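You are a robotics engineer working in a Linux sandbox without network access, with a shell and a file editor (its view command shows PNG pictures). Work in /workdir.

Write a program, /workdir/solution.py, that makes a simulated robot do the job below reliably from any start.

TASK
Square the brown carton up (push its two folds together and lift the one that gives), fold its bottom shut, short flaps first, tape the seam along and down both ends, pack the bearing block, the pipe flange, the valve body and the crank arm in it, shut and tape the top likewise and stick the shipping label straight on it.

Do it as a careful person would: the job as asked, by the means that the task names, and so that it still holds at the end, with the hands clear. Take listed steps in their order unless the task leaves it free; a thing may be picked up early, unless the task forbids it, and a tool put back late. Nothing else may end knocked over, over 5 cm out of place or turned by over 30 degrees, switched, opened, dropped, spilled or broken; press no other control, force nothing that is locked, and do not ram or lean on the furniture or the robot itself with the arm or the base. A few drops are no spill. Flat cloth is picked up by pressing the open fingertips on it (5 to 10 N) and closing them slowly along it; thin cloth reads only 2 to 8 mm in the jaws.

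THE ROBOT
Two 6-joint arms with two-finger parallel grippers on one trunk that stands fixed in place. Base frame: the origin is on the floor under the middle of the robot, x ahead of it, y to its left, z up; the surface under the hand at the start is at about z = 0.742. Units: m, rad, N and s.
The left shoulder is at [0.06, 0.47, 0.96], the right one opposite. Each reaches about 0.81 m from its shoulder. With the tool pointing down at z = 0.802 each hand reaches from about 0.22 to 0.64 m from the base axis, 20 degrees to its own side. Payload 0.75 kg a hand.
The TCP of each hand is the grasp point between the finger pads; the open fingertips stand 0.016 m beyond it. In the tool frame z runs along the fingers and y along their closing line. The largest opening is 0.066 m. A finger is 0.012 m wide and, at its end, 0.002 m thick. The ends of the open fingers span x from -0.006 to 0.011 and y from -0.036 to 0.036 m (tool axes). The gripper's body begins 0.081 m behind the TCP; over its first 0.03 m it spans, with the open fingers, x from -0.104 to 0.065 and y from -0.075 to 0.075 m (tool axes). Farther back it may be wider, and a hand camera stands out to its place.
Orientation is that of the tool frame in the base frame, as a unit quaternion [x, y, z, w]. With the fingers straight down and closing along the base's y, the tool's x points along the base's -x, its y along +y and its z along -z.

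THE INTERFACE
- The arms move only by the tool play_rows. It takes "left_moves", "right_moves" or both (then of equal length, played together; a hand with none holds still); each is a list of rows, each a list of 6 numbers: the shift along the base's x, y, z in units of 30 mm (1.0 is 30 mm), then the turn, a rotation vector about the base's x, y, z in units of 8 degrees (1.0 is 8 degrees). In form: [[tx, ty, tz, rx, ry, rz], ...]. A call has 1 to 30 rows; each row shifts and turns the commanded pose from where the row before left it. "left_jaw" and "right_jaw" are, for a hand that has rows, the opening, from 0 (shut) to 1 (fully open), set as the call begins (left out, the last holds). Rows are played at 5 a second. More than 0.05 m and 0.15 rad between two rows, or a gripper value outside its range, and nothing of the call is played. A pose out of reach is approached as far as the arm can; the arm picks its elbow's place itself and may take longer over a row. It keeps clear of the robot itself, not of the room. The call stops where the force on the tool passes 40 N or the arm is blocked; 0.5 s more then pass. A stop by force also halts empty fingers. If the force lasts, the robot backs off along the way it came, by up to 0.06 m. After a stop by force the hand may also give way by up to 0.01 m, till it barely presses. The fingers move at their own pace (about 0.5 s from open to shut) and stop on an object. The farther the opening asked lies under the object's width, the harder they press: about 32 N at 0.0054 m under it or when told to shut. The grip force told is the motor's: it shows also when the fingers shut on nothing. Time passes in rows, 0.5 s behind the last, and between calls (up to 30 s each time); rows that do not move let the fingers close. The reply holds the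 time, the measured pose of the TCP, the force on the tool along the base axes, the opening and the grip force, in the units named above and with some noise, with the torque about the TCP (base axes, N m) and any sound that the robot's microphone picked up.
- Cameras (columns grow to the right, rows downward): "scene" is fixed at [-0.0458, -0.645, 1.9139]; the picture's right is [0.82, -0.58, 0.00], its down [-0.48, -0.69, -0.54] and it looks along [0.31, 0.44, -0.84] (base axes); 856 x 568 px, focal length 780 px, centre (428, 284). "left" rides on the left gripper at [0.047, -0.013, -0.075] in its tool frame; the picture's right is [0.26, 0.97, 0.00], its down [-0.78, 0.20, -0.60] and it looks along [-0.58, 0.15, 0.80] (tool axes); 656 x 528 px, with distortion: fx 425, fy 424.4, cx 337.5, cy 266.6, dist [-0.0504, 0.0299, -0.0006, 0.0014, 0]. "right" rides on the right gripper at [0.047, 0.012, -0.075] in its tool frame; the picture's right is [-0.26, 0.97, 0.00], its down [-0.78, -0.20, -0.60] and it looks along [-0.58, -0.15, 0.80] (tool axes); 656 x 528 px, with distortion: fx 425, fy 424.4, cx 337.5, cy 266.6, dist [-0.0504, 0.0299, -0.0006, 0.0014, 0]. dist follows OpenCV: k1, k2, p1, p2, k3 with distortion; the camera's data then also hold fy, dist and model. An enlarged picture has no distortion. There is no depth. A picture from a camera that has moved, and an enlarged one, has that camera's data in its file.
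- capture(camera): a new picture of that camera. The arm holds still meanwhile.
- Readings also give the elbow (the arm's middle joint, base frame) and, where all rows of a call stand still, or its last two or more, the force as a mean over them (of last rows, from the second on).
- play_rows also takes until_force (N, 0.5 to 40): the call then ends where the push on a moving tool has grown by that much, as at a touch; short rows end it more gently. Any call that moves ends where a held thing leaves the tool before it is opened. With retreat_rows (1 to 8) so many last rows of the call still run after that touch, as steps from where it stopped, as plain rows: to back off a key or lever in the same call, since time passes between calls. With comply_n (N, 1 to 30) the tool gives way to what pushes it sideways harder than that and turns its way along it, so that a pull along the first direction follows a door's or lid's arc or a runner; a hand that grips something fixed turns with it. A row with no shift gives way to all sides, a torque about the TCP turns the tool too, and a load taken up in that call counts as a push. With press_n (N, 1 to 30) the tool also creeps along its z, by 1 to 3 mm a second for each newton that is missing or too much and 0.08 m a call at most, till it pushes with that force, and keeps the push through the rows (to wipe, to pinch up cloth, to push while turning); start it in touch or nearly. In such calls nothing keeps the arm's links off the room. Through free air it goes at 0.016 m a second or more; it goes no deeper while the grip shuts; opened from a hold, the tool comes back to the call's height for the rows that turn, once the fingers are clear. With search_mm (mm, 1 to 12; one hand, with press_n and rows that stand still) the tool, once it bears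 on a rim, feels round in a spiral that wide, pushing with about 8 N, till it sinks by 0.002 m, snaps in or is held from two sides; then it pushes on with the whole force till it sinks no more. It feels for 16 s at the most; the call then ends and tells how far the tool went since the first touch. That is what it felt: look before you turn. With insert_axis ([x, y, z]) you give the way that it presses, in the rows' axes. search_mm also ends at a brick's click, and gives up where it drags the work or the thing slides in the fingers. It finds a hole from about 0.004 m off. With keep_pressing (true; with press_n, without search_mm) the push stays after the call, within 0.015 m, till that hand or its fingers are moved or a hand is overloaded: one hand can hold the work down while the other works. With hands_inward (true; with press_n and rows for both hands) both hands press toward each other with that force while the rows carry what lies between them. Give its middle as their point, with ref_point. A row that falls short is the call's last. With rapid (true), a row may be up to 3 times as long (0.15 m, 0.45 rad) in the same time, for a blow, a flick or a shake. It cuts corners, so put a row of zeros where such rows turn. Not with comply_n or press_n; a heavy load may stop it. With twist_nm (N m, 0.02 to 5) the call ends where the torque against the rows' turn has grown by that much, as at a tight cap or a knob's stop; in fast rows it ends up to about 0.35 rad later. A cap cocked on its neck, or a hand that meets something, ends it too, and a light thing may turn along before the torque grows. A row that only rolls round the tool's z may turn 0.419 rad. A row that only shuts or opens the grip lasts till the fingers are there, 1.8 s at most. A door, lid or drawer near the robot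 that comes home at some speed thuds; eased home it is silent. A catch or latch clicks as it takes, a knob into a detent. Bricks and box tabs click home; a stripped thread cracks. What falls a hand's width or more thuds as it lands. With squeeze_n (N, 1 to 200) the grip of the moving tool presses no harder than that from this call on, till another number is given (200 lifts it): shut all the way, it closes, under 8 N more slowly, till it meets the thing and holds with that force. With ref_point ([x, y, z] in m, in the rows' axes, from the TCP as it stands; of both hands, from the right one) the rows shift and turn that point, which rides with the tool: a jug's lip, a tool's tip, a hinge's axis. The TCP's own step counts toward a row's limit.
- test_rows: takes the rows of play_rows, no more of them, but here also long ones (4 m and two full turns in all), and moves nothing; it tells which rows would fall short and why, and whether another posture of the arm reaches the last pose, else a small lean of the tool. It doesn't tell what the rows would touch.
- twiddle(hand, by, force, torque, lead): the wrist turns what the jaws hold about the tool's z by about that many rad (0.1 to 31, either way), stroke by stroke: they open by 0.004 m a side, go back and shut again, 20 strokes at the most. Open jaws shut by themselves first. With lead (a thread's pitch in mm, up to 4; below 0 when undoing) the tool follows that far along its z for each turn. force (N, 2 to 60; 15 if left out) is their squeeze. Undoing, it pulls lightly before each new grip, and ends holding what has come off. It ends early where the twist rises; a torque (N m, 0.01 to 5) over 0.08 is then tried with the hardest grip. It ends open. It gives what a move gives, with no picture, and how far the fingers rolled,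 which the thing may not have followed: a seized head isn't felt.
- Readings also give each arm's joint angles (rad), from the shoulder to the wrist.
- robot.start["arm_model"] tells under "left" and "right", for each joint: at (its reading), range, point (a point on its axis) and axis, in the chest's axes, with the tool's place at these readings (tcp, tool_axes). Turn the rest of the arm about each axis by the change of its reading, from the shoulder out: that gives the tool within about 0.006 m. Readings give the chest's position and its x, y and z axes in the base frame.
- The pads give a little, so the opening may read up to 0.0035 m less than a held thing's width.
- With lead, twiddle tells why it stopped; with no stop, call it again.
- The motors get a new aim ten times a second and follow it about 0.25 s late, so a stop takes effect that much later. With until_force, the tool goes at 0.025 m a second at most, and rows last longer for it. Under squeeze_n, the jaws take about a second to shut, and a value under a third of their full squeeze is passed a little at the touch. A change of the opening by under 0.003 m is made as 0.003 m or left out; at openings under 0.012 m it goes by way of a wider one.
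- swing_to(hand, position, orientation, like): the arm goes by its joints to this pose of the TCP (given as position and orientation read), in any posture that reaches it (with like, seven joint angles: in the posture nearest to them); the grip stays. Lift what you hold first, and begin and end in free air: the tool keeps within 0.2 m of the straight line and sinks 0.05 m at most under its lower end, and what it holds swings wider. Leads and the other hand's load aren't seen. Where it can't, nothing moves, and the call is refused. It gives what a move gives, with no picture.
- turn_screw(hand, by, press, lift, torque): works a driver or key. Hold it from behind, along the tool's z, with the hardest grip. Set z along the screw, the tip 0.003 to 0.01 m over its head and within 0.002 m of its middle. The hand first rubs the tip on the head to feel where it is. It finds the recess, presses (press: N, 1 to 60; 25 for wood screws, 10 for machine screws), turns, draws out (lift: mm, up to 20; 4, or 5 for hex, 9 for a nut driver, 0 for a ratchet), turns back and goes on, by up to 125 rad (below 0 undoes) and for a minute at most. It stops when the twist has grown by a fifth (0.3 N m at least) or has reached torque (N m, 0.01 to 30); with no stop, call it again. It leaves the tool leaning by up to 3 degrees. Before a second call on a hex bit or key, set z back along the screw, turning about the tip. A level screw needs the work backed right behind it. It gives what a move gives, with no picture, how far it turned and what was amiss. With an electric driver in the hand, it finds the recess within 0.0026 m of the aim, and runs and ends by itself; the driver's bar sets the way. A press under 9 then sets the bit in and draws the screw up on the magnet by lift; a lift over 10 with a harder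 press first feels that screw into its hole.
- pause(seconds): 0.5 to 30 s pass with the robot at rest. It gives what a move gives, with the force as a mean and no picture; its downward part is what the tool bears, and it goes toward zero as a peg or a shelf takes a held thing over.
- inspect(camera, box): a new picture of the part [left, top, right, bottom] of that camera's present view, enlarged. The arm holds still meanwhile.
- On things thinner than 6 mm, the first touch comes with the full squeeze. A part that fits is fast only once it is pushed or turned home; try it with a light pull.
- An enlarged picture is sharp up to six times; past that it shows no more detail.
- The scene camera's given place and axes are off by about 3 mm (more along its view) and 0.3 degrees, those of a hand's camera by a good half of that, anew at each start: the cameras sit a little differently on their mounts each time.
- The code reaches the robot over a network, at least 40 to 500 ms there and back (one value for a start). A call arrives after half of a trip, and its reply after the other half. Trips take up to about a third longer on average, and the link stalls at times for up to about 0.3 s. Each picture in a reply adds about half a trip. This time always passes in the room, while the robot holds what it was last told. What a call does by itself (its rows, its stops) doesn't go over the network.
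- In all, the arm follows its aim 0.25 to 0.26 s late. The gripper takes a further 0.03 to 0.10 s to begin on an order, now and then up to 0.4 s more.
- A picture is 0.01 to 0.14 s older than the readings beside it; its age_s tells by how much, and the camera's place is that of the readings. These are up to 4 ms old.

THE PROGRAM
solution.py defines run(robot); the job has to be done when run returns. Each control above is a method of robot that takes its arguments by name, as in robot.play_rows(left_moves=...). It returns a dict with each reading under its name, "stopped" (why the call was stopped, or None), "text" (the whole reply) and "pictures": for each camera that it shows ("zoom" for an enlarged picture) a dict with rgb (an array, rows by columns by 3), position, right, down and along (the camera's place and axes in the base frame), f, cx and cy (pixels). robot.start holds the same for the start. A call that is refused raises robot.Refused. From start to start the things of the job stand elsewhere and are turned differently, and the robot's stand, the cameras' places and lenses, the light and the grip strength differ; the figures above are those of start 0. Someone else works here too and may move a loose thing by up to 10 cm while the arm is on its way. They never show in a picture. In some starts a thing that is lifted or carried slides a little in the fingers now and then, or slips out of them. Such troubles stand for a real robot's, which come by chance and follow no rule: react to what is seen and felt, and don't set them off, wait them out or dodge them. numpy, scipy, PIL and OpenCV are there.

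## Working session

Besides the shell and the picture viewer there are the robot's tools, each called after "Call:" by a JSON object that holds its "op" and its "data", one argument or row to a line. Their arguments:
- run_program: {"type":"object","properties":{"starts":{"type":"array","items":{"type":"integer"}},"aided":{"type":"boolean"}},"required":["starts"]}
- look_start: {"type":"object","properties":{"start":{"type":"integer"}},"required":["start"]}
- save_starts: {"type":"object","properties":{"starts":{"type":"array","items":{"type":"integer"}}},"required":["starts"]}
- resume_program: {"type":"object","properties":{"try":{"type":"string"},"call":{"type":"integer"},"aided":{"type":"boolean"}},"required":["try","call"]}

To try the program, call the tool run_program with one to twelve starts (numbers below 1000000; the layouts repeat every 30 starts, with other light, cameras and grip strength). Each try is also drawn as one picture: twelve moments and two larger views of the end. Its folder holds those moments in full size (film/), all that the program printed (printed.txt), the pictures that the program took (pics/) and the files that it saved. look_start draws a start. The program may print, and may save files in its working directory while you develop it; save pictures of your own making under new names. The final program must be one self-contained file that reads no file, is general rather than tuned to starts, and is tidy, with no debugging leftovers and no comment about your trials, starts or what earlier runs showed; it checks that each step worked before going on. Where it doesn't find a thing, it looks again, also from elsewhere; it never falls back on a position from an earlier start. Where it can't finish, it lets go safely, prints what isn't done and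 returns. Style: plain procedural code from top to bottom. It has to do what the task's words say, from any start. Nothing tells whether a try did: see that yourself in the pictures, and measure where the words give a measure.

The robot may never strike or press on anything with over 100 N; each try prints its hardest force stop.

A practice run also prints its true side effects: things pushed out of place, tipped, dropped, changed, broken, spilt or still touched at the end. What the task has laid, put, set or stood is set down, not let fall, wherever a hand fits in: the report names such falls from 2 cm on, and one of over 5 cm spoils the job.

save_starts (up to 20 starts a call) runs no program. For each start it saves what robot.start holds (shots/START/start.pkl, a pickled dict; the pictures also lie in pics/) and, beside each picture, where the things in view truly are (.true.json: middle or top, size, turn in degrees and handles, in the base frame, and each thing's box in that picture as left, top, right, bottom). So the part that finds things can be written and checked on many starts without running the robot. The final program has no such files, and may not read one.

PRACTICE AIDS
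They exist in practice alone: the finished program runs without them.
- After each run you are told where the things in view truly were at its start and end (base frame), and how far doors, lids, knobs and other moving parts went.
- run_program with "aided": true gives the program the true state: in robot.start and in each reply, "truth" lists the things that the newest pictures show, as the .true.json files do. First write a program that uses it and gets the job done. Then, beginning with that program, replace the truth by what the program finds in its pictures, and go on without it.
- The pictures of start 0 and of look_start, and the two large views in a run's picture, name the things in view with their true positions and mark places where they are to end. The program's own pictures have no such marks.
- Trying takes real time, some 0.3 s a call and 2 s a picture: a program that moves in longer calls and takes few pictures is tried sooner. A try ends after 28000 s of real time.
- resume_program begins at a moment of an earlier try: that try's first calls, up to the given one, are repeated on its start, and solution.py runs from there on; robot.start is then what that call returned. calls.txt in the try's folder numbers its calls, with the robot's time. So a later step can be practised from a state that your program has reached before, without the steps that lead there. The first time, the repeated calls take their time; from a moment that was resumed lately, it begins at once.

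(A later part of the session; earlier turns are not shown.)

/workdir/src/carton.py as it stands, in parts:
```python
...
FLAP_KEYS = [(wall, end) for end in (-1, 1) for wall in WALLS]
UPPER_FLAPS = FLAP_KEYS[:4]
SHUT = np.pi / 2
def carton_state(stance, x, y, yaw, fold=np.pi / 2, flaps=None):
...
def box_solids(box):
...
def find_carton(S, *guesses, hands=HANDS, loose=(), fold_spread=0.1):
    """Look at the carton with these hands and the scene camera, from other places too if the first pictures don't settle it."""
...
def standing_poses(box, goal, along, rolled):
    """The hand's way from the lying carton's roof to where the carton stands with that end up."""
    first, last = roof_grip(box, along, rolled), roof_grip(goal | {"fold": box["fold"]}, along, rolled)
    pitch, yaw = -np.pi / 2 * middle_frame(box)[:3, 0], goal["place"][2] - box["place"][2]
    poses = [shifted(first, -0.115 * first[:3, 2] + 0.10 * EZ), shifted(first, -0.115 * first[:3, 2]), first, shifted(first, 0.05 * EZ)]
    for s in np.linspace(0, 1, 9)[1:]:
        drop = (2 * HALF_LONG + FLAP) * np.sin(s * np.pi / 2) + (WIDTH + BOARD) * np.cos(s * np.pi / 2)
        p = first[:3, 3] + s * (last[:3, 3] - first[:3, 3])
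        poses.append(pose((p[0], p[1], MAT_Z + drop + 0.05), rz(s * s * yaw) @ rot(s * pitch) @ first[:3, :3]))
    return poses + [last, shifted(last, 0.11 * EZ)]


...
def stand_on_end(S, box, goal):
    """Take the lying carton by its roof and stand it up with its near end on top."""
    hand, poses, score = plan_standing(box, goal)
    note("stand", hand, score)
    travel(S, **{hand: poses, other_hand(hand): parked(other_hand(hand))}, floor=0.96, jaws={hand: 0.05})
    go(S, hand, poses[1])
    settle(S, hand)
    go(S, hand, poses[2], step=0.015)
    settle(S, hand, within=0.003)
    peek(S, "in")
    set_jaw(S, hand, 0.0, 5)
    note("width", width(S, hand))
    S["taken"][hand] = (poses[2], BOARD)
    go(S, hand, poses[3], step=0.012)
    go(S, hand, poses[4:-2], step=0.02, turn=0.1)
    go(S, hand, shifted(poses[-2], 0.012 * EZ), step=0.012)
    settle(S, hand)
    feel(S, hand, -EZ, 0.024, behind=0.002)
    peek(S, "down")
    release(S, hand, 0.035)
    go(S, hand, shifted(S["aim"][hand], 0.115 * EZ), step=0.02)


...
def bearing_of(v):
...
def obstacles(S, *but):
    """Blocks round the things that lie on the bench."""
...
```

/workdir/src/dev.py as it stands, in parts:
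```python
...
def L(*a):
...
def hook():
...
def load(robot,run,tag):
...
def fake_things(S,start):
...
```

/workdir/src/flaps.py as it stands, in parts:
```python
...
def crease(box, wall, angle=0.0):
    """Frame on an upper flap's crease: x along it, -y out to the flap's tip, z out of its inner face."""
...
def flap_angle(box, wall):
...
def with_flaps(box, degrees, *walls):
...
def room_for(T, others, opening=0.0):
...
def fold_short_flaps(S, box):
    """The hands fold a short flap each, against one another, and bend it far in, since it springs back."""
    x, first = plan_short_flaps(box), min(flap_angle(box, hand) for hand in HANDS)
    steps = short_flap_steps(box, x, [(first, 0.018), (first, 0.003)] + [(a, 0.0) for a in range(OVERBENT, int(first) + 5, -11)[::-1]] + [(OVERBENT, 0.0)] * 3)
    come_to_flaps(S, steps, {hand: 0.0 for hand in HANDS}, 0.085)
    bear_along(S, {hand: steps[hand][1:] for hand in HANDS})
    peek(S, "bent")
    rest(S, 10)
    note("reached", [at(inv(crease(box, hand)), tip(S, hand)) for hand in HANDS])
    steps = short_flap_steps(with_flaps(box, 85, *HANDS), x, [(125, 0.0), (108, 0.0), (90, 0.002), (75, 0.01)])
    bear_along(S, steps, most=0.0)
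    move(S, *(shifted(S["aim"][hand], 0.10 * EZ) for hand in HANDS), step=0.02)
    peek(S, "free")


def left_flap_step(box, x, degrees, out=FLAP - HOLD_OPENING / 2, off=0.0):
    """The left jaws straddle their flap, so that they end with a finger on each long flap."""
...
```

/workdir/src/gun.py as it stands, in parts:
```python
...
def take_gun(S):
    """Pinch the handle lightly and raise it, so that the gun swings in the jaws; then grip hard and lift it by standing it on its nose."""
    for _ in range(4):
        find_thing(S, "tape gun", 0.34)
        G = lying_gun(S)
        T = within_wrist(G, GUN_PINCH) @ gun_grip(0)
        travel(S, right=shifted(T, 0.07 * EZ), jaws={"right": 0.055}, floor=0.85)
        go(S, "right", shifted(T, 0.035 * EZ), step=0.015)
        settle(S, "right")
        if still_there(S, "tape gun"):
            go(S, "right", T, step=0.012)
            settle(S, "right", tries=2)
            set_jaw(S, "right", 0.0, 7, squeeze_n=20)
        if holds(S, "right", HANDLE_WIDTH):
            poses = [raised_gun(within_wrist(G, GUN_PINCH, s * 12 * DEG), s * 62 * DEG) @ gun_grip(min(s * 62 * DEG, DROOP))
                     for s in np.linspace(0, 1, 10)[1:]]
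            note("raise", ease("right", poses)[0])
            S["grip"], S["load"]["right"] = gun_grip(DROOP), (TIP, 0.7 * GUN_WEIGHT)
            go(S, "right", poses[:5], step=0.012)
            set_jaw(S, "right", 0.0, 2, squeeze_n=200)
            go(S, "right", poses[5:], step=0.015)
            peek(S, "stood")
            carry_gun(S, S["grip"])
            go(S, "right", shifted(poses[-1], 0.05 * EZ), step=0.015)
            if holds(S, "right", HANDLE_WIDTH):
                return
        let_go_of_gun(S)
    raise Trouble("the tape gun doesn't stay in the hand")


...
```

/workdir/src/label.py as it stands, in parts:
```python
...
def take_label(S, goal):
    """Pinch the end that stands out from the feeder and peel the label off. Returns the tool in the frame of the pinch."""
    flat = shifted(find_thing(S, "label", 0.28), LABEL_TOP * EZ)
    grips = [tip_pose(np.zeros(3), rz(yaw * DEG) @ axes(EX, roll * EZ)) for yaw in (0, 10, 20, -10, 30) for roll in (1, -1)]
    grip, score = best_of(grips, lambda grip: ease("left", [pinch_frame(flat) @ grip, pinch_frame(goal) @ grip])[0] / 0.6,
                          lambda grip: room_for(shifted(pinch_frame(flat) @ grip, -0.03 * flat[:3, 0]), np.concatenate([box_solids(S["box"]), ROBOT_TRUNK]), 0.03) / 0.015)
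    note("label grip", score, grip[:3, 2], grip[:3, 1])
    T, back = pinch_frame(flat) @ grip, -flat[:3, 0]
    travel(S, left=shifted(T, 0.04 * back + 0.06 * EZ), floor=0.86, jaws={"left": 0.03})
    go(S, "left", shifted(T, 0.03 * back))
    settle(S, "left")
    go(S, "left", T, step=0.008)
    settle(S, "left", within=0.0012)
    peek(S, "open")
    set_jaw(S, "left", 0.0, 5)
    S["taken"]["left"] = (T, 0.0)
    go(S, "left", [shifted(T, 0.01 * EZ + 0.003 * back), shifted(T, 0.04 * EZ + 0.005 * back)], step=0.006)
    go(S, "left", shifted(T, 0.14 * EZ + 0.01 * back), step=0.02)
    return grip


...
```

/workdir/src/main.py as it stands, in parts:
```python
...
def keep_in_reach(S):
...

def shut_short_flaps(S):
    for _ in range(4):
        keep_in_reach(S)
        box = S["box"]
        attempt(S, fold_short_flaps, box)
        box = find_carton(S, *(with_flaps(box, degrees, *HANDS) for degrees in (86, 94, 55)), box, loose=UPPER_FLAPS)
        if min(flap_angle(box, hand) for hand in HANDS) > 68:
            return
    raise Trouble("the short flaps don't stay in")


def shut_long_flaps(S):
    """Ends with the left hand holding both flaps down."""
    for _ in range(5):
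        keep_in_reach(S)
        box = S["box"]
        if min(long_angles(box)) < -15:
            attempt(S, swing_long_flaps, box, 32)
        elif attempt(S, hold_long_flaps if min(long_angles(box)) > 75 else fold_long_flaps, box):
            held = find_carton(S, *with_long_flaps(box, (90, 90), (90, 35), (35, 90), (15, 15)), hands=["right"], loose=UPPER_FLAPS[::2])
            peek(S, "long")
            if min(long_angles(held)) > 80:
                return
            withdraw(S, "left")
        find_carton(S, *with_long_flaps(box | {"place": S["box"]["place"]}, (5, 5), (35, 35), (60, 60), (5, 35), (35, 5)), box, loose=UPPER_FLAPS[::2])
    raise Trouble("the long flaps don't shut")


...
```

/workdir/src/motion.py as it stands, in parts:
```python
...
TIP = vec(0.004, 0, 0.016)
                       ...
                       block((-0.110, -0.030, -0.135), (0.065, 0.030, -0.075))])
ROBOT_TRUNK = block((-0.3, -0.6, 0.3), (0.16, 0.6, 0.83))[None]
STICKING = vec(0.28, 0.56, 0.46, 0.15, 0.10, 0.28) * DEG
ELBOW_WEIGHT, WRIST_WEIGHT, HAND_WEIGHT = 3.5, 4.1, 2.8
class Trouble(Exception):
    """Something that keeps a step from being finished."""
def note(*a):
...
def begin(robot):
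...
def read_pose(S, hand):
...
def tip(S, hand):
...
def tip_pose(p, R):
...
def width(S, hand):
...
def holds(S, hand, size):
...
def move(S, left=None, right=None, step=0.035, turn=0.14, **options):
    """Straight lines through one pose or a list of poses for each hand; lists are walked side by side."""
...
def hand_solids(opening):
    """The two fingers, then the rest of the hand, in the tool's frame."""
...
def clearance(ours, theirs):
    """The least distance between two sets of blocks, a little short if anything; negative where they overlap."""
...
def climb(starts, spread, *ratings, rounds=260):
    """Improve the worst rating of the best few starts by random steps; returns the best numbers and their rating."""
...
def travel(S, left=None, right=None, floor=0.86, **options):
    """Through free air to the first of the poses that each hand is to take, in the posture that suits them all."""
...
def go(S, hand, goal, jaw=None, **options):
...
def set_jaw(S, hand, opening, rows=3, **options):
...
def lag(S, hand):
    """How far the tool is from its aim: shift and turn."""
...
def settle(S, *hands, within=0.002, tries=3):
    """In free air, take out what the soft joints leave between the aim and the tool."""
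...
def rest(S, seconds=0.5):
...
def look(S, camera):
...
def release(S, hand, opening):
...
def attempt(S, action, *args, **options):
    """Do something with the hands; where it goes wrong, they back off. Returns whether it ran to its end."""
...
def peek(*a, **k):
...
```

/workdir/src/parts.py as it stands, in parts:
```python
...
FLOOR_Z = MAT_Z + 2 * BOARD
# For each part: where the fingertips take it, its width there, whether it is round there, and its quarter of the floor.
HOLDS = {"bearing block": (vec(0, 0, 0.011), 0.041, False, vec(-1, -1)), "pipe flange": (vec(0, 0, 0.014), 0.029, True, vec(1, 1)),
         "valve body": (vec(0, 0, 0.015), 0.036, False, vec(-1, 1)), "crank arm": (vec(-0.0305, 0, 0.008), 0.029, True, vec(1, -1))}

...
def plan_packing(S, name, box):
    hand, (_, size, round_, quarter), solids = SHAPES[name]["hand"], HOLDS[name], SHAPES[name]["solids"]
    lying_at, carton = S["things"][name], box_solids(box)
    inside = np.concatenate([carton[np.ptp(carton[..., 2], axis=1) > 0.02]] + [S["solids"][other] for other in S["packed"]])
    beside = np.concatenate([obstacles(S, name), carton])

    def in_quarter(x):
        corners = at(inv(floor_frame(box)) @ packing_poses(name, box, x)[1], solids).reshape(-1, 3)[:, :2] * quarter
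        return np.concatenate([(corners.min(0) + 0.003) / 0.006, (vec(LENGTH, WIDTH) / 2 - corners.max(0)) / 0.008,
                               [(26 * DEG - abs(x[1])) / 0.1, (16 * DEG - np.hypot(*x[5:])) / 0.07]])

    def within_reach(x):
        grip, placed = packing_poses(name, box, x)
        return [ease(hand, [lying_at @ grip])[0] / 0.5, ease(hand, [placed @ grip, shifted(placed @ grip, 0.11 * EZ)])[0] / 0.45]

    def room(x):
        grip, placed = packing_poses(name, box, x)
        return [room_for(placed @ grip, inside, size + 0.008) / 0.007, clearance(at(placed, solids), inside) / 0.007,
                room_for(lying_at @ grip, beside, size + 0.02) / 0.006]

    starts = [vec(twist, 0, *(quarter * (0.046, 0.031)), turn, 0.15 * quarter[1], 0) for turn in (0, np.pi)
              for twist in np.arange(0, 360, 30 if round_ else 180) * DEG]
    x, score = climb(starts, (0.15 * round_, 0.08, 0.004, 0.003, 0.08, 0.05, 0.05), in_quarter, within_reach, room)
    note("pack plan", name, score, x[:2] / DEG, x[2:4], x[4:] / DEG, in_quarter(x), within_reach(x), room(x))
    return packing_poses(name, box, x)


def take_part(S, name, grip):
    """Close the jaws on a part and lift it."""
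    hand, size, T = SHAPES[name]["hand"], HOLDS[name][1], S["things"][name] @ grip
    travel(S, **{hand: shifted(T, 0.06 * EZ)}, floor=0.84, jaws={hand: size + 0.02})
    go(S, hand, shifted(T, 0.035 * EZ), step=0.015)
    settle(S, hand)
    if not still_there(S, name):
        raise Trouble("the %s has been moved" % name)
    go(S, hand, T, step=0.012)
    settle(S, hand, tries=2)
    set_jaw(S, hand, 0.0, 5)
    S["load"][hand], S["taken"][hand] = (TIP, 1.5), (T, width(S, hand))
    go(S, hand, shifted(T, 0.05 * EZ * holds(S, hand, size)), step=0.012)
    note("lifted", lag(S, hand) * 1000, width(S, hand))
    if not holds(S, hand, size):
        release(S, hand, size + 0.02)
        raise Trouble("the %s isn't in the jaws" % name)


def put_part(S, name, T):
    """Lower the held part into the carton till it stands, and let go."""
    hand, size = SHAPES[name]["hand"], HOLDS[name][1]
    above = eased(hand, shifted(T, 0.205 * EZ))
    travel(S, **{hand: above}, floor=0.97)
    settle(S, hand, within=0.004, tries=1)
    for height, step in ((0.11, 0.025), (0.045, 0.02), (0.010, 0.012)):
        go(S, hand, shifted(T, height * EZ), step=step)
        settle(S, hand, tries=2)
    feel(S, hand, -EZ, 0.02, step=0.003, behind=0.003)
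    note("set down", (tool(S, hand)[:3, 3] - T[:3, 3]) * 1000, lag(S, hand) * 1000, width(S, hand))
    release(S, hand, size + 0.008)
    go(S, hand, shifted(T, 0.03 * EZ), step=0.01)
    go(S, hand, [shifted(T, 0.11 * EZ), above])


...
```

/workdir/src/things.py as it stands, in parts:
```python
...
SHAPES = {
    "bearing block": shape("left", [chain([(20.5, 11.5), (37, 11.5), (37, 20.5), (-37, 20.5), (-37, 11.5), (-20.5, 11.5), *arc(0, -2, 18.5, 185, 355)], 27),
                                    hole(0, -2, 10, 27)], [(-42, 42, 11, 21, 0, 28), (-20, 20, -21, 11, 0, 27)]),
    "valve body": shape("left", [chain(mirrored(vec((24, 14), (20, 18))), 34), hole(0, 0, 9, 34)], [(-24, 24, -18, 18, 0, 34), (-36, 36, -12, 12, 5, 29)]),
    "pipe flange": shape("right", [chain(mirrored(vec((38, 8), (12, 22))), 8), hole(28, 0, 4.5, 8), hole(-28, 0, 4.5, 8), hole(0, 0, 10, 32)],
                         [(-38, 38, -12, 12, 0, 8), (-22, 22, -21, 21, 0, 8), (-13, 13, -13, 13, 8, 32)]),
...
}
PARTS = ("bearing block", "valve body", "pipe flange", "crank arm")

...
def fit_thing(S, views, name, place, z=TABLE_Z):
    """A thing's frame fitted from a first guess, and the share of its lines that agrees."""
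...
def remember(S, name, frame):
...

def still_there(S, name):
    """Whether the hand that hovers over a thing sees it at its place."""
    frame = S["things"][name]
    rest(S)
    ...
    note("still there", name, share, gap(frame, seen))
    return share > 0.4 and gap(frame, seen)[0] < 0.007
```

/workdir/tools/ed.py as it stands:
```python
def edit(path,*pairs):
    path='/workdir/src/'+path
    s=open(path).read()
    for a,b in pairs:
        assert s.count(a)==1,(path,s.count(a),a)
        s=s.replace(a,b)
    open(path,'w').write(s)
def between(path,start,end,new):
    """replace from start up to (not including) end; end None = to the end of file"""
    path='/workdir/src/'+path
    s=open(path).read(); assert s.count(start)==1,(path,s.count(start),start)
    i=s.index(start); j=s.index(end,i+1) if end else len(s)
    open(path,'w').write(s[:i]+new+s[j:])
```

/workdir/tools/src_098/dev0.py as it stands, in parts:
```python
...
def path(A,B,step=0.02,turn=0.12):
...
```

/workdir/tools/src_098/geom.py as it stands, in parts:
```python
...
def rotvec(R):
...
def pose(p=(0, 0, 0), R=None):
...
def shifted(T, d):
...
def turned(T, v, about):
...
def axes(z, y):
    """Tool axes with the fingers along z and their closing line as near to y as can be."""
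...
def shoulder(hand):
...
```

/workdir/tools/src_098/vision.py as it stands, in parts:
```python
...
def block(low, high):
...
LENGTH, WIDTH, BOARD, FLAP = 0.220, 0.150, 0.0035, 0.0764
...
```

```bash
cd /workdir; cat > solution.py <<'EOF'
import sys; sys.path[:0]=['/workdir/src','/workdir/tools']
from main import *
from dev import *
import re
hook()
def run(robot):
    S=begin(robot); out=[]
    cur={h:read_pose(S,h) for h in HANDS}
    def probe(hand,T,way,n=28,step=0.005):
        A=cur[hand]
        rows=[np.concatenate([(T[:3,3]-A[:3,3])/0.03,rotvec(T[:3,:3]@A[:3,:3].T)/(8*DEG)]).tolist()]+[list(way*step/0.03)+[0,0,0]]*n
        try: r=robot.test_rows(**{hand+'_moves':rows})
        except robot.Refused as e: return str(e)
        return r['text']
    k=0
    for hand in ('right',):
      for y in (-0.53,-0.44,-0.28,-0.05):
        for z in (0.765,0.86):
            for tilt,yaw in ((0,0),(0,90),(0,-90),(0,140),(0,-140),(0,45),(20,0),(-15,0),(20,140)):
                T=pose((0.34,y,z),ry(-tilt*DEG)@rz(yaw*DEG)@axes(-EZ,EY))
                t=probe(hand,T,-EX)
                out.append((hand,T,-EX,t,(y,z,tilt,yaw)))
      for z in (0.80,0.87,0.90):
        for roll in (1,-1):
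            T=pose((0.42,-0.1,z),axes(vec(1,0.3,0),roll*EZ)); out.append((hand,T,-EX,probe(hand,T,-EX,step=0.007),('h',z,roll)))
    pickle.dump(out,open('probe.pkl','wb'))
    for o in out[:3]: L(o[4],o[3])
EOF
```

```text
(no output)
```

Call:
{"op": "run_program", "data": {
  "starts": [32]
}}

```text
start 32: the program ran to its end; ended at 12 s after 78 calls; force stops 0; side effects: none; picture: runs/101_start32/film.png
truly, at the start (base frame, m): brown carton middle [0.43, 0.025, 0.744], turned -90.0 degrees; bearing block middle [0.435, 0.369, 0.754], turned -28.0 degrees; brown carton inside top [0.385, 0.025, 0.82], turned -90.0 degrees; pipe flange middle [0.273, -0.281, 0.757], turned -61.0 degrees; valve body middle [0.286, 0.367, 0.757], turned -24.0 degrees; crank arm middle [0.311, -0.532, 0.752], turned -16.0 degrees; shipping label middle [0.45, 0.26, 0.815], turned -90.0 degrees; brown carton left bottom flap middle [0.345, 0.06, 0.75], turned to 0.0 degrees (shut 90.0, open 0.0); brown carton back bottom flap middle [0.341, -0.125, 0.753], turned to 0.0 degrees (shut 90.0, open 0.0); brown carton front bottom flap middle [0.341, 0.025, 0.744], turned to 0.0 degrees (shut 90.0, open 0.0); brown carton left wall middle [0.43, 0.06, 0.75], turned to 2.0 degrees (shut 90.0, open 0.0); label feeder middle [0.476, 0.26, 0.777], turned -90.0 degrees; brown carton back wall middle [0.43, -0.125, 0.753], turned to 178.0 degrees (shut 90.0, open 0.0); brown carton left top flap middle [0.515, 0.06, 0.75], turned to 0.0 degrees (shut 90.0, open 0.0); brown carton back top flap middle [0.519, -0.125, 0.753], turned to 0.0 degrees (shut 90.0, open 0.0); brown carton front top flap middle [0.519, 0.025, 0.744], turned to 0.0 degrees (shut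 90.0, open 0.0)
truly, at the end (base frame, m): brown carton middle [0.43, 0.025, 0.744], turned -90.0 degrees; bearing block middle [0.435, 0.369, 0.754], turned -28.0 degrees; brown carton inside top [0.385, 0.025, 0.82], turned -90.0 degrees; pipe flange middle [0.273, -0.281, 0.757], turned -61.0 degrees; valve body middle [0.286, 0.367, 0.757], turned -24.0 degrees; crank arm middle [0.311, -0.532, 0.752], turned -16.0 degrees; shipping label middle [0.45, 0.26, 0.815], turned -90.0 degrees; brown carton left bottom flap middle [0.345, 0.06, 0.75], turned to 0.0 degrees (shut 90.0, open 0.0); brown carton back bottom flap middle [0.341, -0.125, 0.753], turned to 0.0 degrees (shut 90.0, open 0.0); brown carton front bottom flap middle [0.341, 0.025, 0.744], turned to 0.0 degrees (shut 90.0, open 0.0); brown carton left wall middle [0.43, 0.06, 0.75], turned to 2.0 degrees (shut 90.0, open 0.0); label feeder middle [0.476, 0.26, 0.777], turned -90.0 degrees; brown carton back wall middle [0.43, -0.125, 0.753], turned to 178.0 degrees (shut 90.0, open 0.0); brown carton left top flap middle [0.515, 0.06, 0.75], turned to 0.0 degrees (shut 90.0, open 0.0); brown carton back top flap middle [0.519, -0.125, 0.753], turned to 0.0 degrees (shut 90.0, open 0.0); brown carton front top flap middle [0.519, 0.025, 0.744], turned to 0.0 degrees (shut 90.0, open 0.0)
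truly, parts that move: brown carton left bottom flap turns from 90 (shut) to 0 (open) degrees: 0 at the start, 0 to 0 on the way, 0 at the end; brown carton back bottom flap turns from 90 (shut) to 0 (open) degrees: 0 at the start, 0 to 0 on the way, 0 at the end; brown carton front bottom flap turns from 90 (shut) to 0 (open) degrees: 0 at the start, 0 to 0 on the way, 0 at the end; brown carton left wall turns from 90 (shut) to 0 (open) degrees: 2 at the start, 2 to 2 on the way, 2 at the end; brown carton back wall turns from 90 (shut) to 0 (open) degrees: 178 at the start, 178 to 178 on the way, 178 at the end; brown carton left top flap turns from 90 (shut) to 0 (open) degrees: 0 at the start, 0 to 0 on the way, 0 at the end; brown carton back top flap turns from 90 (shut) to 0 (open) degrees: 0 at the start, 0 to 0 on the way, 0 at the end; brown carton front top flap turns from 90 (shut) to 0 (open) degrees: 0 at the start, 0 to 0 on the way, 0 at the end
```

```bash
cd /workdir; cut -c1-600 runs/101_start32/log.txt; python3 tools/mont.py /tmp/m.png 3 0.8 runs/100_start33/f_013.png runs/100_start33/f_014.png runs/100_start33/f_015.png
```

```text
[-0.53, 0.765, 0, 0] right hand would fall short: row 23, 24, 25, 26, 27, 28, 29 (row 23: the arm would meet the robot's body; short by 0.004 m and 0.0 rad; no clear posture reaches the last pose from here; it does with the tool turned by [0.0, 0.524, 0.017] rad about the base axes)
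[-0.53, 0.765, 0, 90] right hand would fall short: row 21, 22, 23, 24, 25, 26, 27, 28, 29 (row 21: the arm would meet the robot's body; short by 0.003 m and 0.0 rad; no clear posture reaches the last pose from here)
[-0.53, 0.765, 0, -90] right hand would fall short: row 21, 22, 23, 24, 25, 26, 27, 28, 29 (row 21: the arm would meet the robot's body; short by 0.006 m and 0.0 rad; no clear posture reaches the last pose from here)
```

```bash
cd /workdir; cat > /tmp/p.py <<'EOF'
import sys; sys.path[:0]=['/workdir/src']
from main import *
import pickle,re
out=pickle.load(open('runs/101_start32/probe.pkl','rb'))
last=None
for hand,T,way,t,key in out:
    m=re.search(r'\(row (\d+): ([^;]*); short by ([\d.]+) m',t)
    step=0.007 if key[0]=='h' else 0.005
    if key[:2]!=last: print(); print(key[:2],end=' ')
    last=key[:2]
    if not m: print(key[2:],'free',end=' | '); continue
    k=int(m.group(1)); P=shifted(T,way*(step*(k-1)-float(m.group(3))))
    why='' if 'body' in m.group(2) else m.group(2)[:20]
    print(key[2:],'x %.3f c %.0f'%(P[0,3],1000*clearance(at(P,hand_solids(JAW)),ROBOT_TRUNK)),why,end=' | ')
EOF
python3 /tmp/p.py
```

```text
(-0.53, 0.765) (0, 0) x 0.234 c 8  | (0, 90) x 0.243 c 15  | (0, -90) x 0.246 c 17  | (0, 140) x 0.258 c 21  | (0, -140) x 0.237 c 13  | (0, 45) x 0.240 c 12  | (20, 0) x 0.268 c 14  | (-15, 0) x 0.210 c 12  | (20, 140) x 0.350 c 51 joint 6 at its end ( | 
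(-0.53, 0.86) (0, 0) free | (0, 90) x 0.212 c 21  | (0, -90) x 0.215 c 23  | (0, 140) free | (0, -140) x 0.211 c 29  | (0, 45) x 0.212 c 24  | (20, 0) x 0.212 c 43  | (-15, 0) free | (20, 140) x 0.251 c 49  | 
(-0.44, 0.765) (0, 0) x 0.235 c 9  | (0, 90) x 0.244 c 16  | (0, -90) x 0.246 c 17  | (0, 140) x 0.236 c 12  | (0, -140) x 0.263 c 21  | (0, 45) x 0.239 c 11  | (20, 0) x 0.349 c 94 the arm can't take t | (-15, 0) x 0.210 c 12  | (20, 140) x 0.292 c -3  | 
(-0.44, 0.86) (0, 0) free | (0, 90) x 0.212 c 21  | (0, -90) x 0.214 c 23  | (0, 140) free | (0, -140) free | (0, 45) x 0.203 c 17  | (20, 0) x 0.214 c 45  | (-15, 0) free | (20, 140) x 0.224 c 32  | 
(-0.28, 0.765) (0, 0) x 0.207 c -3  | (0, 90) x 0.237 c 14  | (0, -90) x 0.240 c 14  | (0, 140) x 0.236 c 12  | (0, -140) x 0.322 c 61 joint 6 at its end ( | (0, 45) x 0.240 c 12  | (20, 0) x 0.268 c 14  | (-15, 0) free | (20, 140) x 0.293 c -2  | 
(-0.28, 0.86) (0, 0) free | (0, 90) free | (0, -90) free | (0, 140) free | (0, -140) x 0.327 c 125 joint 6 at its end ( | (0, 45) free | (20, 0) free | (-15, 0) free | (20, 140) free | 
(-0.05, 0.765) (0, 0) x 0.207 c -3  | (0, 90) x 0.237 c 14  | (0, -90) x 0.240 c 14  | (0, 140) x 0.236 c 12  | (0, -140) x 0.383 c 118 joint 6 at its end ( | (0, 45) x 0.239 c 11  | (20, 0) x 0.268 c 14  | (-15, 0) free | (20, 140) x 0.293 c -2  | 
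(-0.05, 0.86) (0, 0) free | (0, 90) free | (0, -90) free | (0, 140) free | (0, -140) x 0.370 c 156 joint 6 at its end ( | (0, 45) free | (20, 0) free | (-15, 0) free | (20, 140) free | 
('h', 0.8) (1,) x 0.545 c 154 joint 6 at its end ( | (-1,) x 0.395 c 4  | 
('h', 0.87) (1,) x 0.508 c 117 joint 6 at its end ( | (-1,) x 0.284 c 4  | 
('h', 0.9) (1,) x 0.493 c 102 joint 6 at its end ( | (-1,) x 0.279 c 1  | 
```

View /tmp/m.png

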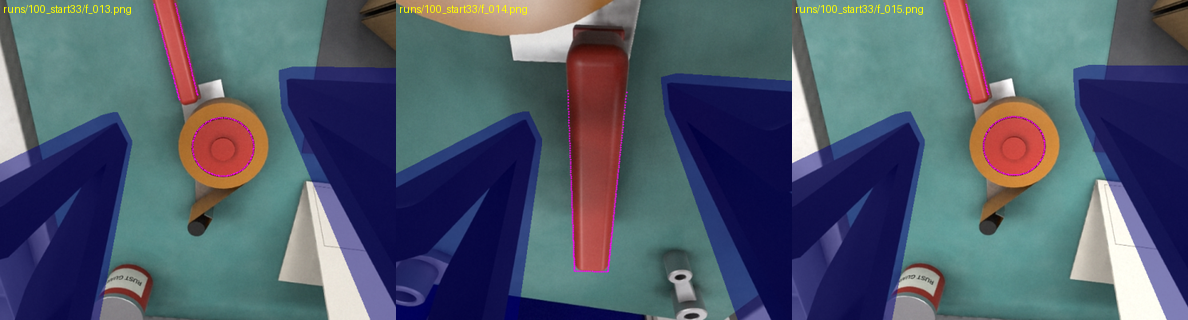

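```bash
cd /workdir; cat > /tmp/e.py <<'EOF'
import sys; sys.path.insert(0,'/workdir/tools')
from ed import *
edit('motion.py',
('''ROBOT_TRUNK = block((-0.3, -0.6, 0.3), (0.16, 0.6, 0.83))[None]
''','''# The robot's trunk and shoulders, with the margin that its arms keep from them.
ROBOT_BODY = np.array([block((-0.3, -0.6, 0.3), (0.174, 0.6, 0.842))] + [
    shoulder(hand) + block((-0.1, -0.075, -0.2), (ahead, 0.075, top)) for hand in HANDS for ahead, top in ((0.115, -0.06), (0.078, 0.04))])
'''))
edit('seam.py',('ROBOT_TRUNK','ROBOT_BODY'))
edit('label.py',('''ROBOT_TRUNK]), 0.03) / 0.015)''','''ROBOT_BODY]), 0.03) / 0.01)'''))
edit('carton.py',
('''    poses = [shifted(first, -0.115 * first[:3, 2] + 0.10 * EZ), shifted(first, -0.115 * first[:3, 2]), first, shifted(first, 0.05 * EZ)]
''','''    ahead = first[:3, 2]
    poses = [shifted(turned(first, tilt * DEG * np.cross(EZ, ahead), first[:3, 3]), up * EZ - back * ahead)
             for tilt, back, up in ((18, 0.115, 0.10), (18, 0.115, 0), (12, 0.03, 0), (0, 0, 0), (0, 0, 0.05))]
'''),
('''    go(S, hand, poses[2], step=0.015)
    settle(S, hand, within=0.003)''','''    go(S, hand, poses[2:4], step=0.015, turn=0.08)
    settle(S, hand, within=0.003)'''),
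('''(poses[2], BOARD)
    go(S, hand, poses[3], step=0.012)
    go(S, hand, poses[4:-2]''','''(poses[3], BOARD)
    go(S, hand, poses[4], step=0.012)
    go(S, hand, poses[5:-2]'''))
between('things.py','def still_there(S, name):',None,'''def seen_below(S, name):
    """The frame of the thing under the hovering hand, or None where it has been moved away."""
    frame = S["things"][name]
    rest(S)
    seen, share = fit_thing(S, [look(S, SHAPES[name]["hand"])], name, vec(*frame[:2, 3], bearing_of(frame[:3, 0])))
    note("still there", name, share, gap(frame, seen))
    return seen if share > 0.45 and gap(frame, seen)[0] < 0.013 else None
''')
edit('gun.py',('if still_there(S, "tape gun"):','if seen_below(S, "tape gun") is not None:'))
between('parts.py','def take_part(S, name, grip):','def put_part','''def take_part(S, name, grip):
    """Close the jaws on a part and lift it."""
    hand, size, T = SHAPES[name]["hand"], HOLDS[name][1], S["things"][name] @ grip
    travel(S, **{hand: shifted(T, -0.07 * T[:3, 2])}, floor=0.84, jaws={hand: size + 0.02})
    go(S, hand, shifted(T, -0.035 * T[:3, 2]), step=0.015)
    settle(S, hand)
    frame = seen_below(S, name)
    if frame is None:
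        raise Trouble("the %s has been moved" % name)
    T = frame @ grip
    go(S, hand, T, step=0.012)
    settle(S, hand, tries=2)
    set_jaw(S, hand, 0.0, 5)
    S["taken"][hand] = (T, size)
    if holds(S, hand, size):
        S["load"][hand] = (TIP, 1.5)
        go(S, hand, shifted(T, 0.05 * EZ), step=0.012)
    note("lifted", lag(S, hand) * 1000, width(S, hand))
    if not holds(S, hand, size):
        release(S, hand, size + 0.02)
        raise Trouble("the %s isn't in the jaws" % name)


''')
edit('parts.py',('''beside = np.concatenate([obstacles(S, name), carton])''','''beside = np.concatenate([obstacles(S, name), carton, ROBOT_BODY])'''))
edit('flaps.py',
('''min(flap_angle(box, hand) for hand in HANDS)
    steps''','''min(0.0, *(flap_angle(box, hand) for hand in HANDS))
    steps'''),
('''    peek(S, "bent")
    rest(S, 10)
''','''    peek(S, "bent")
    bent = all(S["push"][hand][2] < -1.8 and np.linalg.norm(lag(S, hand)[:3]) < 0.01 for hand in HANDS)
    note("bent", [(S["push"][hand], lag(S, hand)[:3] * 1000) for hand in HANDS])
    rest(S, 10)
'''),
('''    move(S, *(shifted(S["aim"][hand], 0.10 * EZ) for hand in HANDS), step=0.02)
    peek(S, "free")
''','''    move(S, *(shifted(S["aim"][hand], 0.10 * EZ) for hand in HANDS), step=0.02)
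    peek(S, "free")
    if not bent:
        raise Trouble("the fingers don't feel both short flaps bent in")
'''),
('''    note("reached", [at(inv(crease(box, hand)), tip(S, hand)) for hand in HANDS])
''',''))
between('main.py','def shut_short_flaps(S):','def shut_long_flaps','''def shut_short_flaps(S):
    for _ in range(4):
        keep_in_reach(S)
        box = S["box"]
        if attempt(S, fold_short_flaps, box):
            find_carton(S, with_flaps(box, 86, *HANDS), loose=UPPER_FLAPS[::2])
            return
        find_carton(S, box, *(with_flaps(with_flaps(box, left, "left"), right, "right") for left in (0, 70) for right in (0, 70)), loose=UPPER_FLAPS)
    raise Trouble("the short flaps don't stay in")


''')
EOF
python3 /tmp/e.py; sed -i 's/ROBOT_TRUNK/ROBOT_BODY/' /tmp/p.py; python3 /tmp/p.py | sed 's/x 0\.[0-9]* //g; s/[(-9, ]*) free | //g' | cut -c1-220
cat > /tmp/plans.py <<'EOF'
import sys; sys.path[:0]=['/workdir/src','/workdir/tools']
from main import *
import dev,pickle,parts,time
from dev import fake_things
res=[]
def nt(*a):
    if a[0]=='pack plan': sc.append(a)
parts.note=nt
for start in range(30):
    S={'packed':[]}; fake_things(S,start)
    box=with_flaps(carton_state('upright',0.36,-0.02,63*DEG,flaps={k:SHUT for k in FLAP_KEYS[4:]}),-42,'front','back')
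    sc=[]
    for name in PARTS:
        grip,placed=plan_packing(S,name,box)
        res.append((start,name,SHAPES[name]['hand'],S['things'][name]@grip,placed@grip))
        remember(S,name,placed); S['packed'].append(name)
    print(start,[round(a[2],2) for a in sc],[ (a[1],np.round(a[3]),np.round(a[6],1),np.round(a[7],1),np.round(a[8],1)) for a in sc if a[2]<0.45],flush=True)
pickle.dump(res,open('/tmp/plans.pkl','wb'))
EOF
time python3 /tmp/plans.py
```

```text
(-0.53, 0.765) (0, 0) c -7  | (0, 90) c -8  | (0, -90) c -5  | (0, 140) c -22  | (0, -140) c -17  | (0, 45) c -13  | (20, 0) c -2  | (-15, 0) c -13  | (20, 140) c 29 joint 6 at its end ( | 
(0, 90) c -20  | (0, -90) c -17  |(0, -140) c -22  | (0, 45) c -23  | (20, 0) c -21  |(20, 140) c -33  | 
(-0.44, 0.765) (0, 0) c -6  | (0, 90) c -7  | (0, -90) c -5  | (0, 140) c -25  | (0, -140) c -17  | (0, 45) c -14  | (20, 0) c 79 the arm can't take t | (-15, 0) c -13  | (20, 140) c -21  | 
(0, 90) c -20  | (0, -90) c -18  |(0, 45) c -32  | (20, 0) c -19  |(20, 140) c -37  | 
(-0.28, 0.765) (0, 0) c -15  | (0, 90) c 2  | (0, -90) c 2  | (0, 140) c -2  | (0, -140) c 43 joint 6 at its end ( | (0, 45) c -2  | (20, 0) c -1  |(20, 140) c -20  | 
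(0, -140) c 91 joint 6 at its end ( |
(-0.05, 0.765) (0, 0) c -15  | (0, 90) c 2  | (0, -90) c 2  | (0, 140) c -2  | (0, -140) c 104 joint 6 at its end ( | (0, 45) c -3  | (20, 0) c -1  |(20, 140) c -20  | 
(0, -140) c 138 joint 6 at its end ( |
('h', 0.8) (1,) c 140 joint 6 at its end ( | (-1,) c -10  | 
('h', 0.87) (1,) c 103 joint 6 at its end ( | (-1,) c -8  | 
('h', 0.9) (1,) c 88 joint 6 at its end ( | (-1,) c -13  | 
0 [np.float64(0.95), np.float64(0.59), np.float64(1.11), np.float64(0.85)] []
1 [np.float64(0.95), np.float64(0.59), np.float64(1.11), np.float64(0.98)] []
2 [np.float64(0.56), np.float64(0.32), np.float64(1.11), np.float64(0.5)] [('valve body', array([0., 7.]), array([1.6, 2.4, 3.6, 2.8, 3.4, 1.1]), array([2. , 2.1]), array([0.3, 2. , 4.4]))]
3 [np.float64(0.97), np.float64(0.63), np.float64(1.11), np.float64(0.98)] []
4 [np.float64(0.98), np.float64(0.66), np.float64(1.02), np.float64(-0.13)] [('crank arm', array([287.,   4.]), array([ 1.4,  0.2,  1.6,  5.4,  3.9, -0. ]), array([1.7, 1. ]), array([-0.1,  1.4,  0.1]))]
5 [np.float64(-0.5), np.float64(0.55), np.float64(1.01), np.float64(1.03)] [('bearing block', array([0., 9.]), array([2.1, 1.1, 2. , 3. , 3. , 1. ]), array([2. , 1.6]), array([ 1. ,  2.3, -0.5]))]
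6 [np.float64(0.95), np.float64(0.59), np.float64(0.85), np.float64(1.02)] []
7 [np.float64(0.98), np.float64(0.66), np.float64(1.11), np.float64(0.93)] []
8 [np.float64(0.95), np.float64(0.57), np.float64(1.11), np.float64(0.85)] []
9 [np.float64(0.95), np.float64(0.57), np.float64(1.11), np.float64(0.83)] []
10 [np.float64(0.95), np.float64(0.55), np.float64(1.11), np.float64(0.74)] []
11 [np.float64(0.95), np.float64(0.59), np.float64(1.11), np.float64(0.56)] []
12 [np.float64(0.95), np.float64(0.59), np.float64(1.11), np.float64(0.98)] []
13 [np.float64(0.62), np.float64(0.44), np.float64(1.11), np.float64(1.0)] [('valve body', array([180.,   1.]), array([0.7, 2.9, 4.4, 2.2, 4.3, 0.6]), array([2. , 0.8]), array([0.5, 2.5, 1.6]))]
14 [np.float64(0.95), np.float64(0.59), np.float64(1.11), np.float64(0.98)] []
15 [np.float64(-1.47), np.float64(0.19), np.float64(1.11), np.float64(1.02)] [('bearing block', array([ 0., 10.]), array([1.5, 1. , 2.2, 3.2, 2.7, 1.1]), array([1.8, 1.8]), array([ 0.9,  2.6, -1.5])), ('valve body', array([ 0., -2.]), array([2.3, 2.2, 3. , 2.4, 4.3, 0.9]), array([1.8, 1.4]), array([0.2, 2.1, 9.9]))]
16 [np.float64(0.82), np.float64(0.65), np.float64(1.11), np.float64(1.01)] []
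17 [np.float64(0.93), np.float64(0.56), np.float64(1.11), np.float64(0.77)] []
18 [np.float64(0.95), np.float64(0.59), np.float64(0.98), np.float64(1.04)] []
19 [np.float64(0.94), np.float64(0.4), np.float64(1.11), np.float64(0.83)] [('valve body', array([ 0., -1.]), array([1.5, 2.5, 3.9, 2.7, 4.4, 1.5]), array([1.8, 1.7]), array([0.4, 2.3, 7.8]))]
20 [np.float64(0.95), np.float64(0.59), np.float64(1.03), np.float64(0.98)] []
21 [np.float64(0.95), np.float64(0.59), np.float64(1.02), np.float64(0.54)] []
22 [np.float64(0.76), np.float64(0.4), np.float64(1.03), np.float64(-0.06)] [('valve body', array([0., 2.]), array([0.7, 2.7, 4.3, 2.3, 4.3, 0.8]), array([1.8, 0.9]), array([0.4, 2.5, 5.3])), ('crank arm', array([323.,  16.]), array([0.2, 2.3, 2.4, 3.1, 1.7, 0.1]), array([2. , 1.9]), array([-0. ,  1.9,  0.1]))]
23 [np.float64(0.91), np.float64(0.59), np.float64(1.11), np.float64(0.88)] []
24 [np.float64(-0.0), np.float64(0.23), np.float64(1.11), np.float64(0.85)] [('bearing block', array([180.,  25.]), array([1.2, 0.7, 2.1, 2.3, 0.2, 0.7]), array([2. , 0.8]), array([0.6, 2.4, 0. ])), ('valve body', array([180.,  -8.]), array([0.7, 2.5, 4.2, 2.5, 3.1, 0.7]), array([2. , 1.7]), array([0.2, 2.1, 5.3]))]
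25 [np.float64(0.95), np.float64(0.59), np.float64(1.11), np.float64(0.98)] []
26 [np.float64(0.95), np.float64(0.59), np.float64(1.11), np.float64(0.98)] []
27 [np.float64(0.98), np.float64(0.59), np.float64(0.76), np.float64(1.09)] []
28 [np.float64(0.95), np.float64(0.59), np.float64(1.11), np.float64(0.98)] []
29 [np.float64(-0.67), np.float64(0.47), np.float64(1.11), np.float64(0.99)] [('bearing block', array([0., 0.]), array([1. , 1.2, 2.7, 3. , 4.5, 1. ]), array([2. , 1.9]), array([ 1. ,  3.1, -0.7]))]
real	2m32.152s
user	1m48.251s
sys	0m43.228s
```

```bash
cd /workdir; cat > /tmp/q.py <<'EOF'
import sys; sys.path[:0]=['/workdir/src','/workdir/tools']
from main import *
import dev,pickle
from dev import fake_things
res=pickle.load(open('/tmp/plans.pkl','rb'))
box=with_flaps(carton_state('upright',0.36,-0.02,63*DEG,flaps={k:SHUT for k in FLAP_KEYS[4:]}),-42,'front','back')
for start,name,hand,A,B in res:
    S={'packed':[]}; fake_things(S,start)
    o=HOLDS[name][1]+0.02
    c={n:room_for(A,s,o) for n,s in S['solids'].items() if n!=name}; c['body']=room_for(A,ROBOT_BODY,o); c['carton']=room_for(A,box_solids(box),o)
    k=min(c,key=c.get)
    if c[k]<0.005: print(start,name,np.round(S['things'][name][:2,3],3),round(bearing_of(S['things'][name][:3,0])/DEG),k,round(c[k]*1000), 'body',round(c['body']*1000))
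T=tip_pose(vec(.282,-.524,.748),rz(150*DEG)@ry(5.6*DEG)@axes(-EZ,EY)); print(room_for(T,ROBOT_BODY,0.049))
EOF
python3 /tmp/q.py
```

```text
2 bearing block [0.435 0.369] -28 label 4 body 104
2 crank arm [ 0.311 -0.532] -16 body 5 body 5
4 crank arm [ 0.245 -0.459] 70 body 1 body 1
5 bearing block [0.299 0.334] -116 label -3 body 31
7 crank arm [ 0.371 -0.409] -62 tape gun 5 body 84
8 bearing block [0.4   0.297] 110 valve body 3 body 136
8 valve body [0.474 0.313] -98 label 4 body 219
15 bearing block [0.323 0.258] 107 label -9 body 58
22 bearing block [0.253 0.259] -123 body 5 body 5
22 crank arm [ 0.232 -0.454] 74 body 0 body 0
24 bearing block [0.391 0.261] 82 label 0 body 129
27 pipe flange [ 0.403 -0.336] -175 tape gun -3 body 189
29 bearing block [0.35  0.312] 95 label -4 body 97
-0.020909414802941145
```

```bash
cd /workdir; cat > /tmp/e.py <<'EOF'
import sys; sys.path.insert(0,'/workdir/tools')
from ed import *
edit('motion.py',('((0.115, -0.06), (0.078, 0.04))','((0.11, -0.06), (0.07, 0.04))'))
edit('things.py',('PARTS = ("bearing block", "valve body", "pipe flange", "crank arm")','PARTS = ("bearing block", "pipe flange", "valve body", "crank arm")'))
edit('parts.py',
('''# For each part: where the fingertips take it, its width there, whether it is round there, and its quarter of the floor.
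HOLDS = {"bearing block": (vec(0, 0, 0.011), 0.041, False, vec(-1, -1)), "pipe flange": (vec(0, 0, 0.014), 0.029, True, vec(1, 1)),
         "valve body": (vec(0, 0, 0.015), 0.036, False, vec(-1, 1)), "crank arm": (vec(-0.0305, 0, 0.008), 0.029, True, vec(1, -1))}''',
'''# For each part: where the fingertips take it, its width there, the degrees between its pairs of faces (0 where it is round), and its quarter of the floor.
HOLDS = {"bearing block": (vec(0, -0.001, 0.011), 0.039, 90, vec(-1, -1)), "pipe flange": (vec(0, 0, 0.014), 0.029, 0, vec(1, 1)),
         "valve body": (vec(0, 0, 0.015), 0.036, 180, vec(-1, 1)), "crank arm": (vec(-0.0305, 0, 0.008), 0.029, 0, vec(1, -1))}'''),
('(_, size, round_, quarter)','(_, size, facets, quarter)'),
('''                room_for(lying_at @ grip, beside, size + 0.02) / 0.006]''','''                room_for(lying_at @ grip, beside, size + 0.02) / 0.006, room_for(grip, solids, size + 0.008) / 0.005 + 0.5]'''),
('''    starts = [vec(twist, 0, *(quarter * (0.046, 0.031)), turn, 0.15 * quarter[1], 0) for turn in (0, np.pi)
              for twist in np.arange(0, 360, 30 if round_ else 180) * DEG]
    x, score = climb(starts, (0.15 * round_,''','''    starts = [vec(twist, pitch, *(quarter * (0.046, 0.031)), turn, 0.15 * quarter[1], 0) for turn in (0, np.pi)
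              for twist in np.arange(0, 360, facets or 30) * DEG for pitch in (0, -0.25, 0.25)]
    x, score = climb(starts, (0.15 * (facets == 0),'''))
EOF
python3 /tmp/e.py; sed -i 's/\[round(a\[2\],2\) for a in sc\]/XX/; s/\[round(a\[2\],2) for a in sc\]/[float(round(a[2],2)) for a in sc]/; s/np.round(a\[3\]),np.round(a\[6\],1),np.round(a\[7\],1),np.round(a\[8\],1)/*[np.round(a[k],1).tolist() for k in (3,5,6,7,8)]/' /tmp/plans.py; time OMP_NUM_THREADS=1 OPENBLAS_NUM_THREADS=1 python3 /tmp/plans.py | awk '{ if ($0 ~ /\[\]$/) printf "%s | ", $0; else print "\n" $0 }'; python3 /tmp/q.py
```

```text
0 [np.float64(0.78), np.float64(1.11), np.float64(0.6), np.float64(0.78)] [] | 1 [np.float64(0.78), np.float64(1.11), np.float64(0.62), np.float64(0.98)] [] | 
2 [np.float64(0.59), np.float64(1.11), np.float64(0.38), np.float64(0.47)] [('valve body', array([ 0., -7.]), array([1.5, 2.4, 3.6, 2.7, 3.4, 0.8]), array([1.3, 1.6]), array([0.4, 2.2, 5.6, 1.3]))]
3 [np.float64(0.78), np.float64(1.11), np.float64(0.6), np.float64(1.0)] [] | 
4 [np.float64(0.78), np.float64(1.02), np.float64(0.6), np.float64(0.1)] [('crank arm', array([-17.,  16.]), array([0.6, 3.7, 2. , 2.1, 1.7, 0.5]), array([2. , 1.4]), array([0.1, 0.7, 0.3, 0.7]))]

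5 [np.float64(0.41), np.float64(1.11), np.float64(0.61), np.float64(0.98)] [('bearing block', array([ 90., -21.]), array([1. , 1.7, 2.6, 1.2, 0.8, 2.1]), array([0.4, 1.2]), array([0.9, 1.3, 1.9, 1.2]))]
6 [np.float64(0.78), np.float64(0.64), np.float64(0.6), np.float64(1.0)] [] | 7 [np.float64(0.78), np.float64(1.11), np.float64(0.54), np.float64(0.74)] [] | 8 [np.float64(0.78), np.float64(1.11), np.float64(0.57), np.float64(0.76)] [] | 9 [np.float64(0.78), np.float64(1.11), np.float64(0.6), np.float64(0.99)] [] | 10 [np.float64(0.78), np.float64(1.11), np.float64(0.59), np.float64(0.75)] [] | 11 [np.float64(0.78), np.float64(1.11), np.float64(0.62), np.float64(0.51)] [] | 12 [np.float64(0.78), np.float64(1.11), np.float64(0.62), np.float64(0.98)] [] | 13 [np.float64(0.92), np.float64(1.11), np.float64(0.59), np.float64(0.98)] [] | 14 [np.float64(0.78), np.float64(1.11), np.float64(0.62), np.float64(0.98)] [] | 
15 [np.float64(-0.49), np.float64(1.11), np.float64(0.2), np.float64(0.93)] [('bearing block', array([90.,  5.]), array([-0.2, -0.1,  3.6,  3.7,  3.6, -0.1]), array([2. , 2.1]), array([-0.3,  4.2, -0.4, -0.3])), ('valve body', array([ 0., 14.]), array([3.5, 3.3, 2.2, 1.6, 2.2, 0.4]), array([2. , 0.8]), array([ 0.2,  1.8, 14. ,  1.3]))]
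16 [np.float64(0.77), np.float64(1.11), np.float64(0.55), np.float64(1.02)] [] | 17 [np.float64(0.78), np.float64(1.11), np.float64(0.54), np.float64(0.77)] [] | 18 [np.float64(0.78), np.float64(0.97), np.float64(0.62), np.float64(1.0)] [] | 19 [np.float64(0.78), np.float64(1.11), np.float64(0.51), np.float64(0.83)] [] | 20 [np.float64(0.78), np.float64(1.03), np.float64(0.62), np.float64(0.98)] [] | 
21 [np.float64(0.78), np.float64(1.02), np.float64(0.62), np.float64(-0.27)] [('crank arm', array([327.,  18.]), array([0.1, 2.6, 2.4, 3.3, 1.4, 1.9]), array([1.1, 1.9]), array([-0.2,  1.6, -0.2, -0.1]))]

22 [np.float64(0.78), np.float64(1.03), np.float64(0.69), np.float64(-0.07)] [('crank arm', array([331.,  18.]), array([1.6, 3.4, 1.6, 3.5, 1.4, 0.9]), array([2. , 1.7]), array([ 0. ,  1.8, -0. ,  0.2]))]
23 [np.float64(0.78), np.float64(1.11), np.float64(0.6), np.float64(0.86)] [] | 
24 [np.float64(-0.0), np.float64(1.11), np.float64(0.25), np.float64(0.84)] [('bearing block', array([180.,  25.]), array([2.2, 0.5, 1.5, 3.1, 0.2, 0.6]), array([2. , 0.7]), array([0.5, 1.7, 0. , 0.8])), ('valve body', array([180.,   1.]), array([2.6, 3.4, 3.2, 1.8, 4.3, 0.3]), array([2. , 1.6]), array([0.3, 2. , 5. , 1.3]))]
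25 [np.float64(0.78), np.float64(1.11), np.float64(0.62), np.float64(0.98)] [] | 26 [np.float64(0.78), np.float64(1.11), np.float64(0.62), np.float64(0.98)] [] | 27 [np.float64(0.78), np.float64(0.51), np.float64(0.57), np.float64(1.1)] [] | 28 [np.float64(0.78), np.float64(1.11), np.float64(0.6), np.float64(0.98)] [] | 
29 [np.float64(0.5), np.float64(1.11), np.float64(0.44), np.float64(1.0)] [('valve body', array([ 0., 11.]), array([1.9, 2.7, 3.4, 1.9, 2.5, 0.6]), array([2. , 0.7]), array([0.5, 2.2, 1.3, 1.3]))]
2 bearing block [0.435 0.369] -28 label 4 body 105
4 crank arm [ 0.245 -0.459] 70 body 2 body 2
7 crank arm [ 0.371 -0.409] -62 tape gun 3 body 78
8 bearing block [0.4   0.297] 110 valve body 3 body 137
10 valve body [0.467 0.424] -148 label 5 body 225
15 bearing block [0.323 0.258] 107 label -3 body 22
21 crank arm [ 0.373 -0.415] -101 tape gun -1 body 75
22 crank arm [ 0.232 -0.454] 74 body 0 body 0
24 bearing block [0.391 0.261] 82 label 0 body 130
27 pipe flange [ 0.403 -0.336] -175 tape gun 3 body 67
29 bearing block [0.35  0.312] 95 label 4 body 79
-0.01590941480294114sed: -e expression #1, char 39: Unmatched ) or \)

real	3m4.895s
user	2m11.363s
sys	0m50.755s
```

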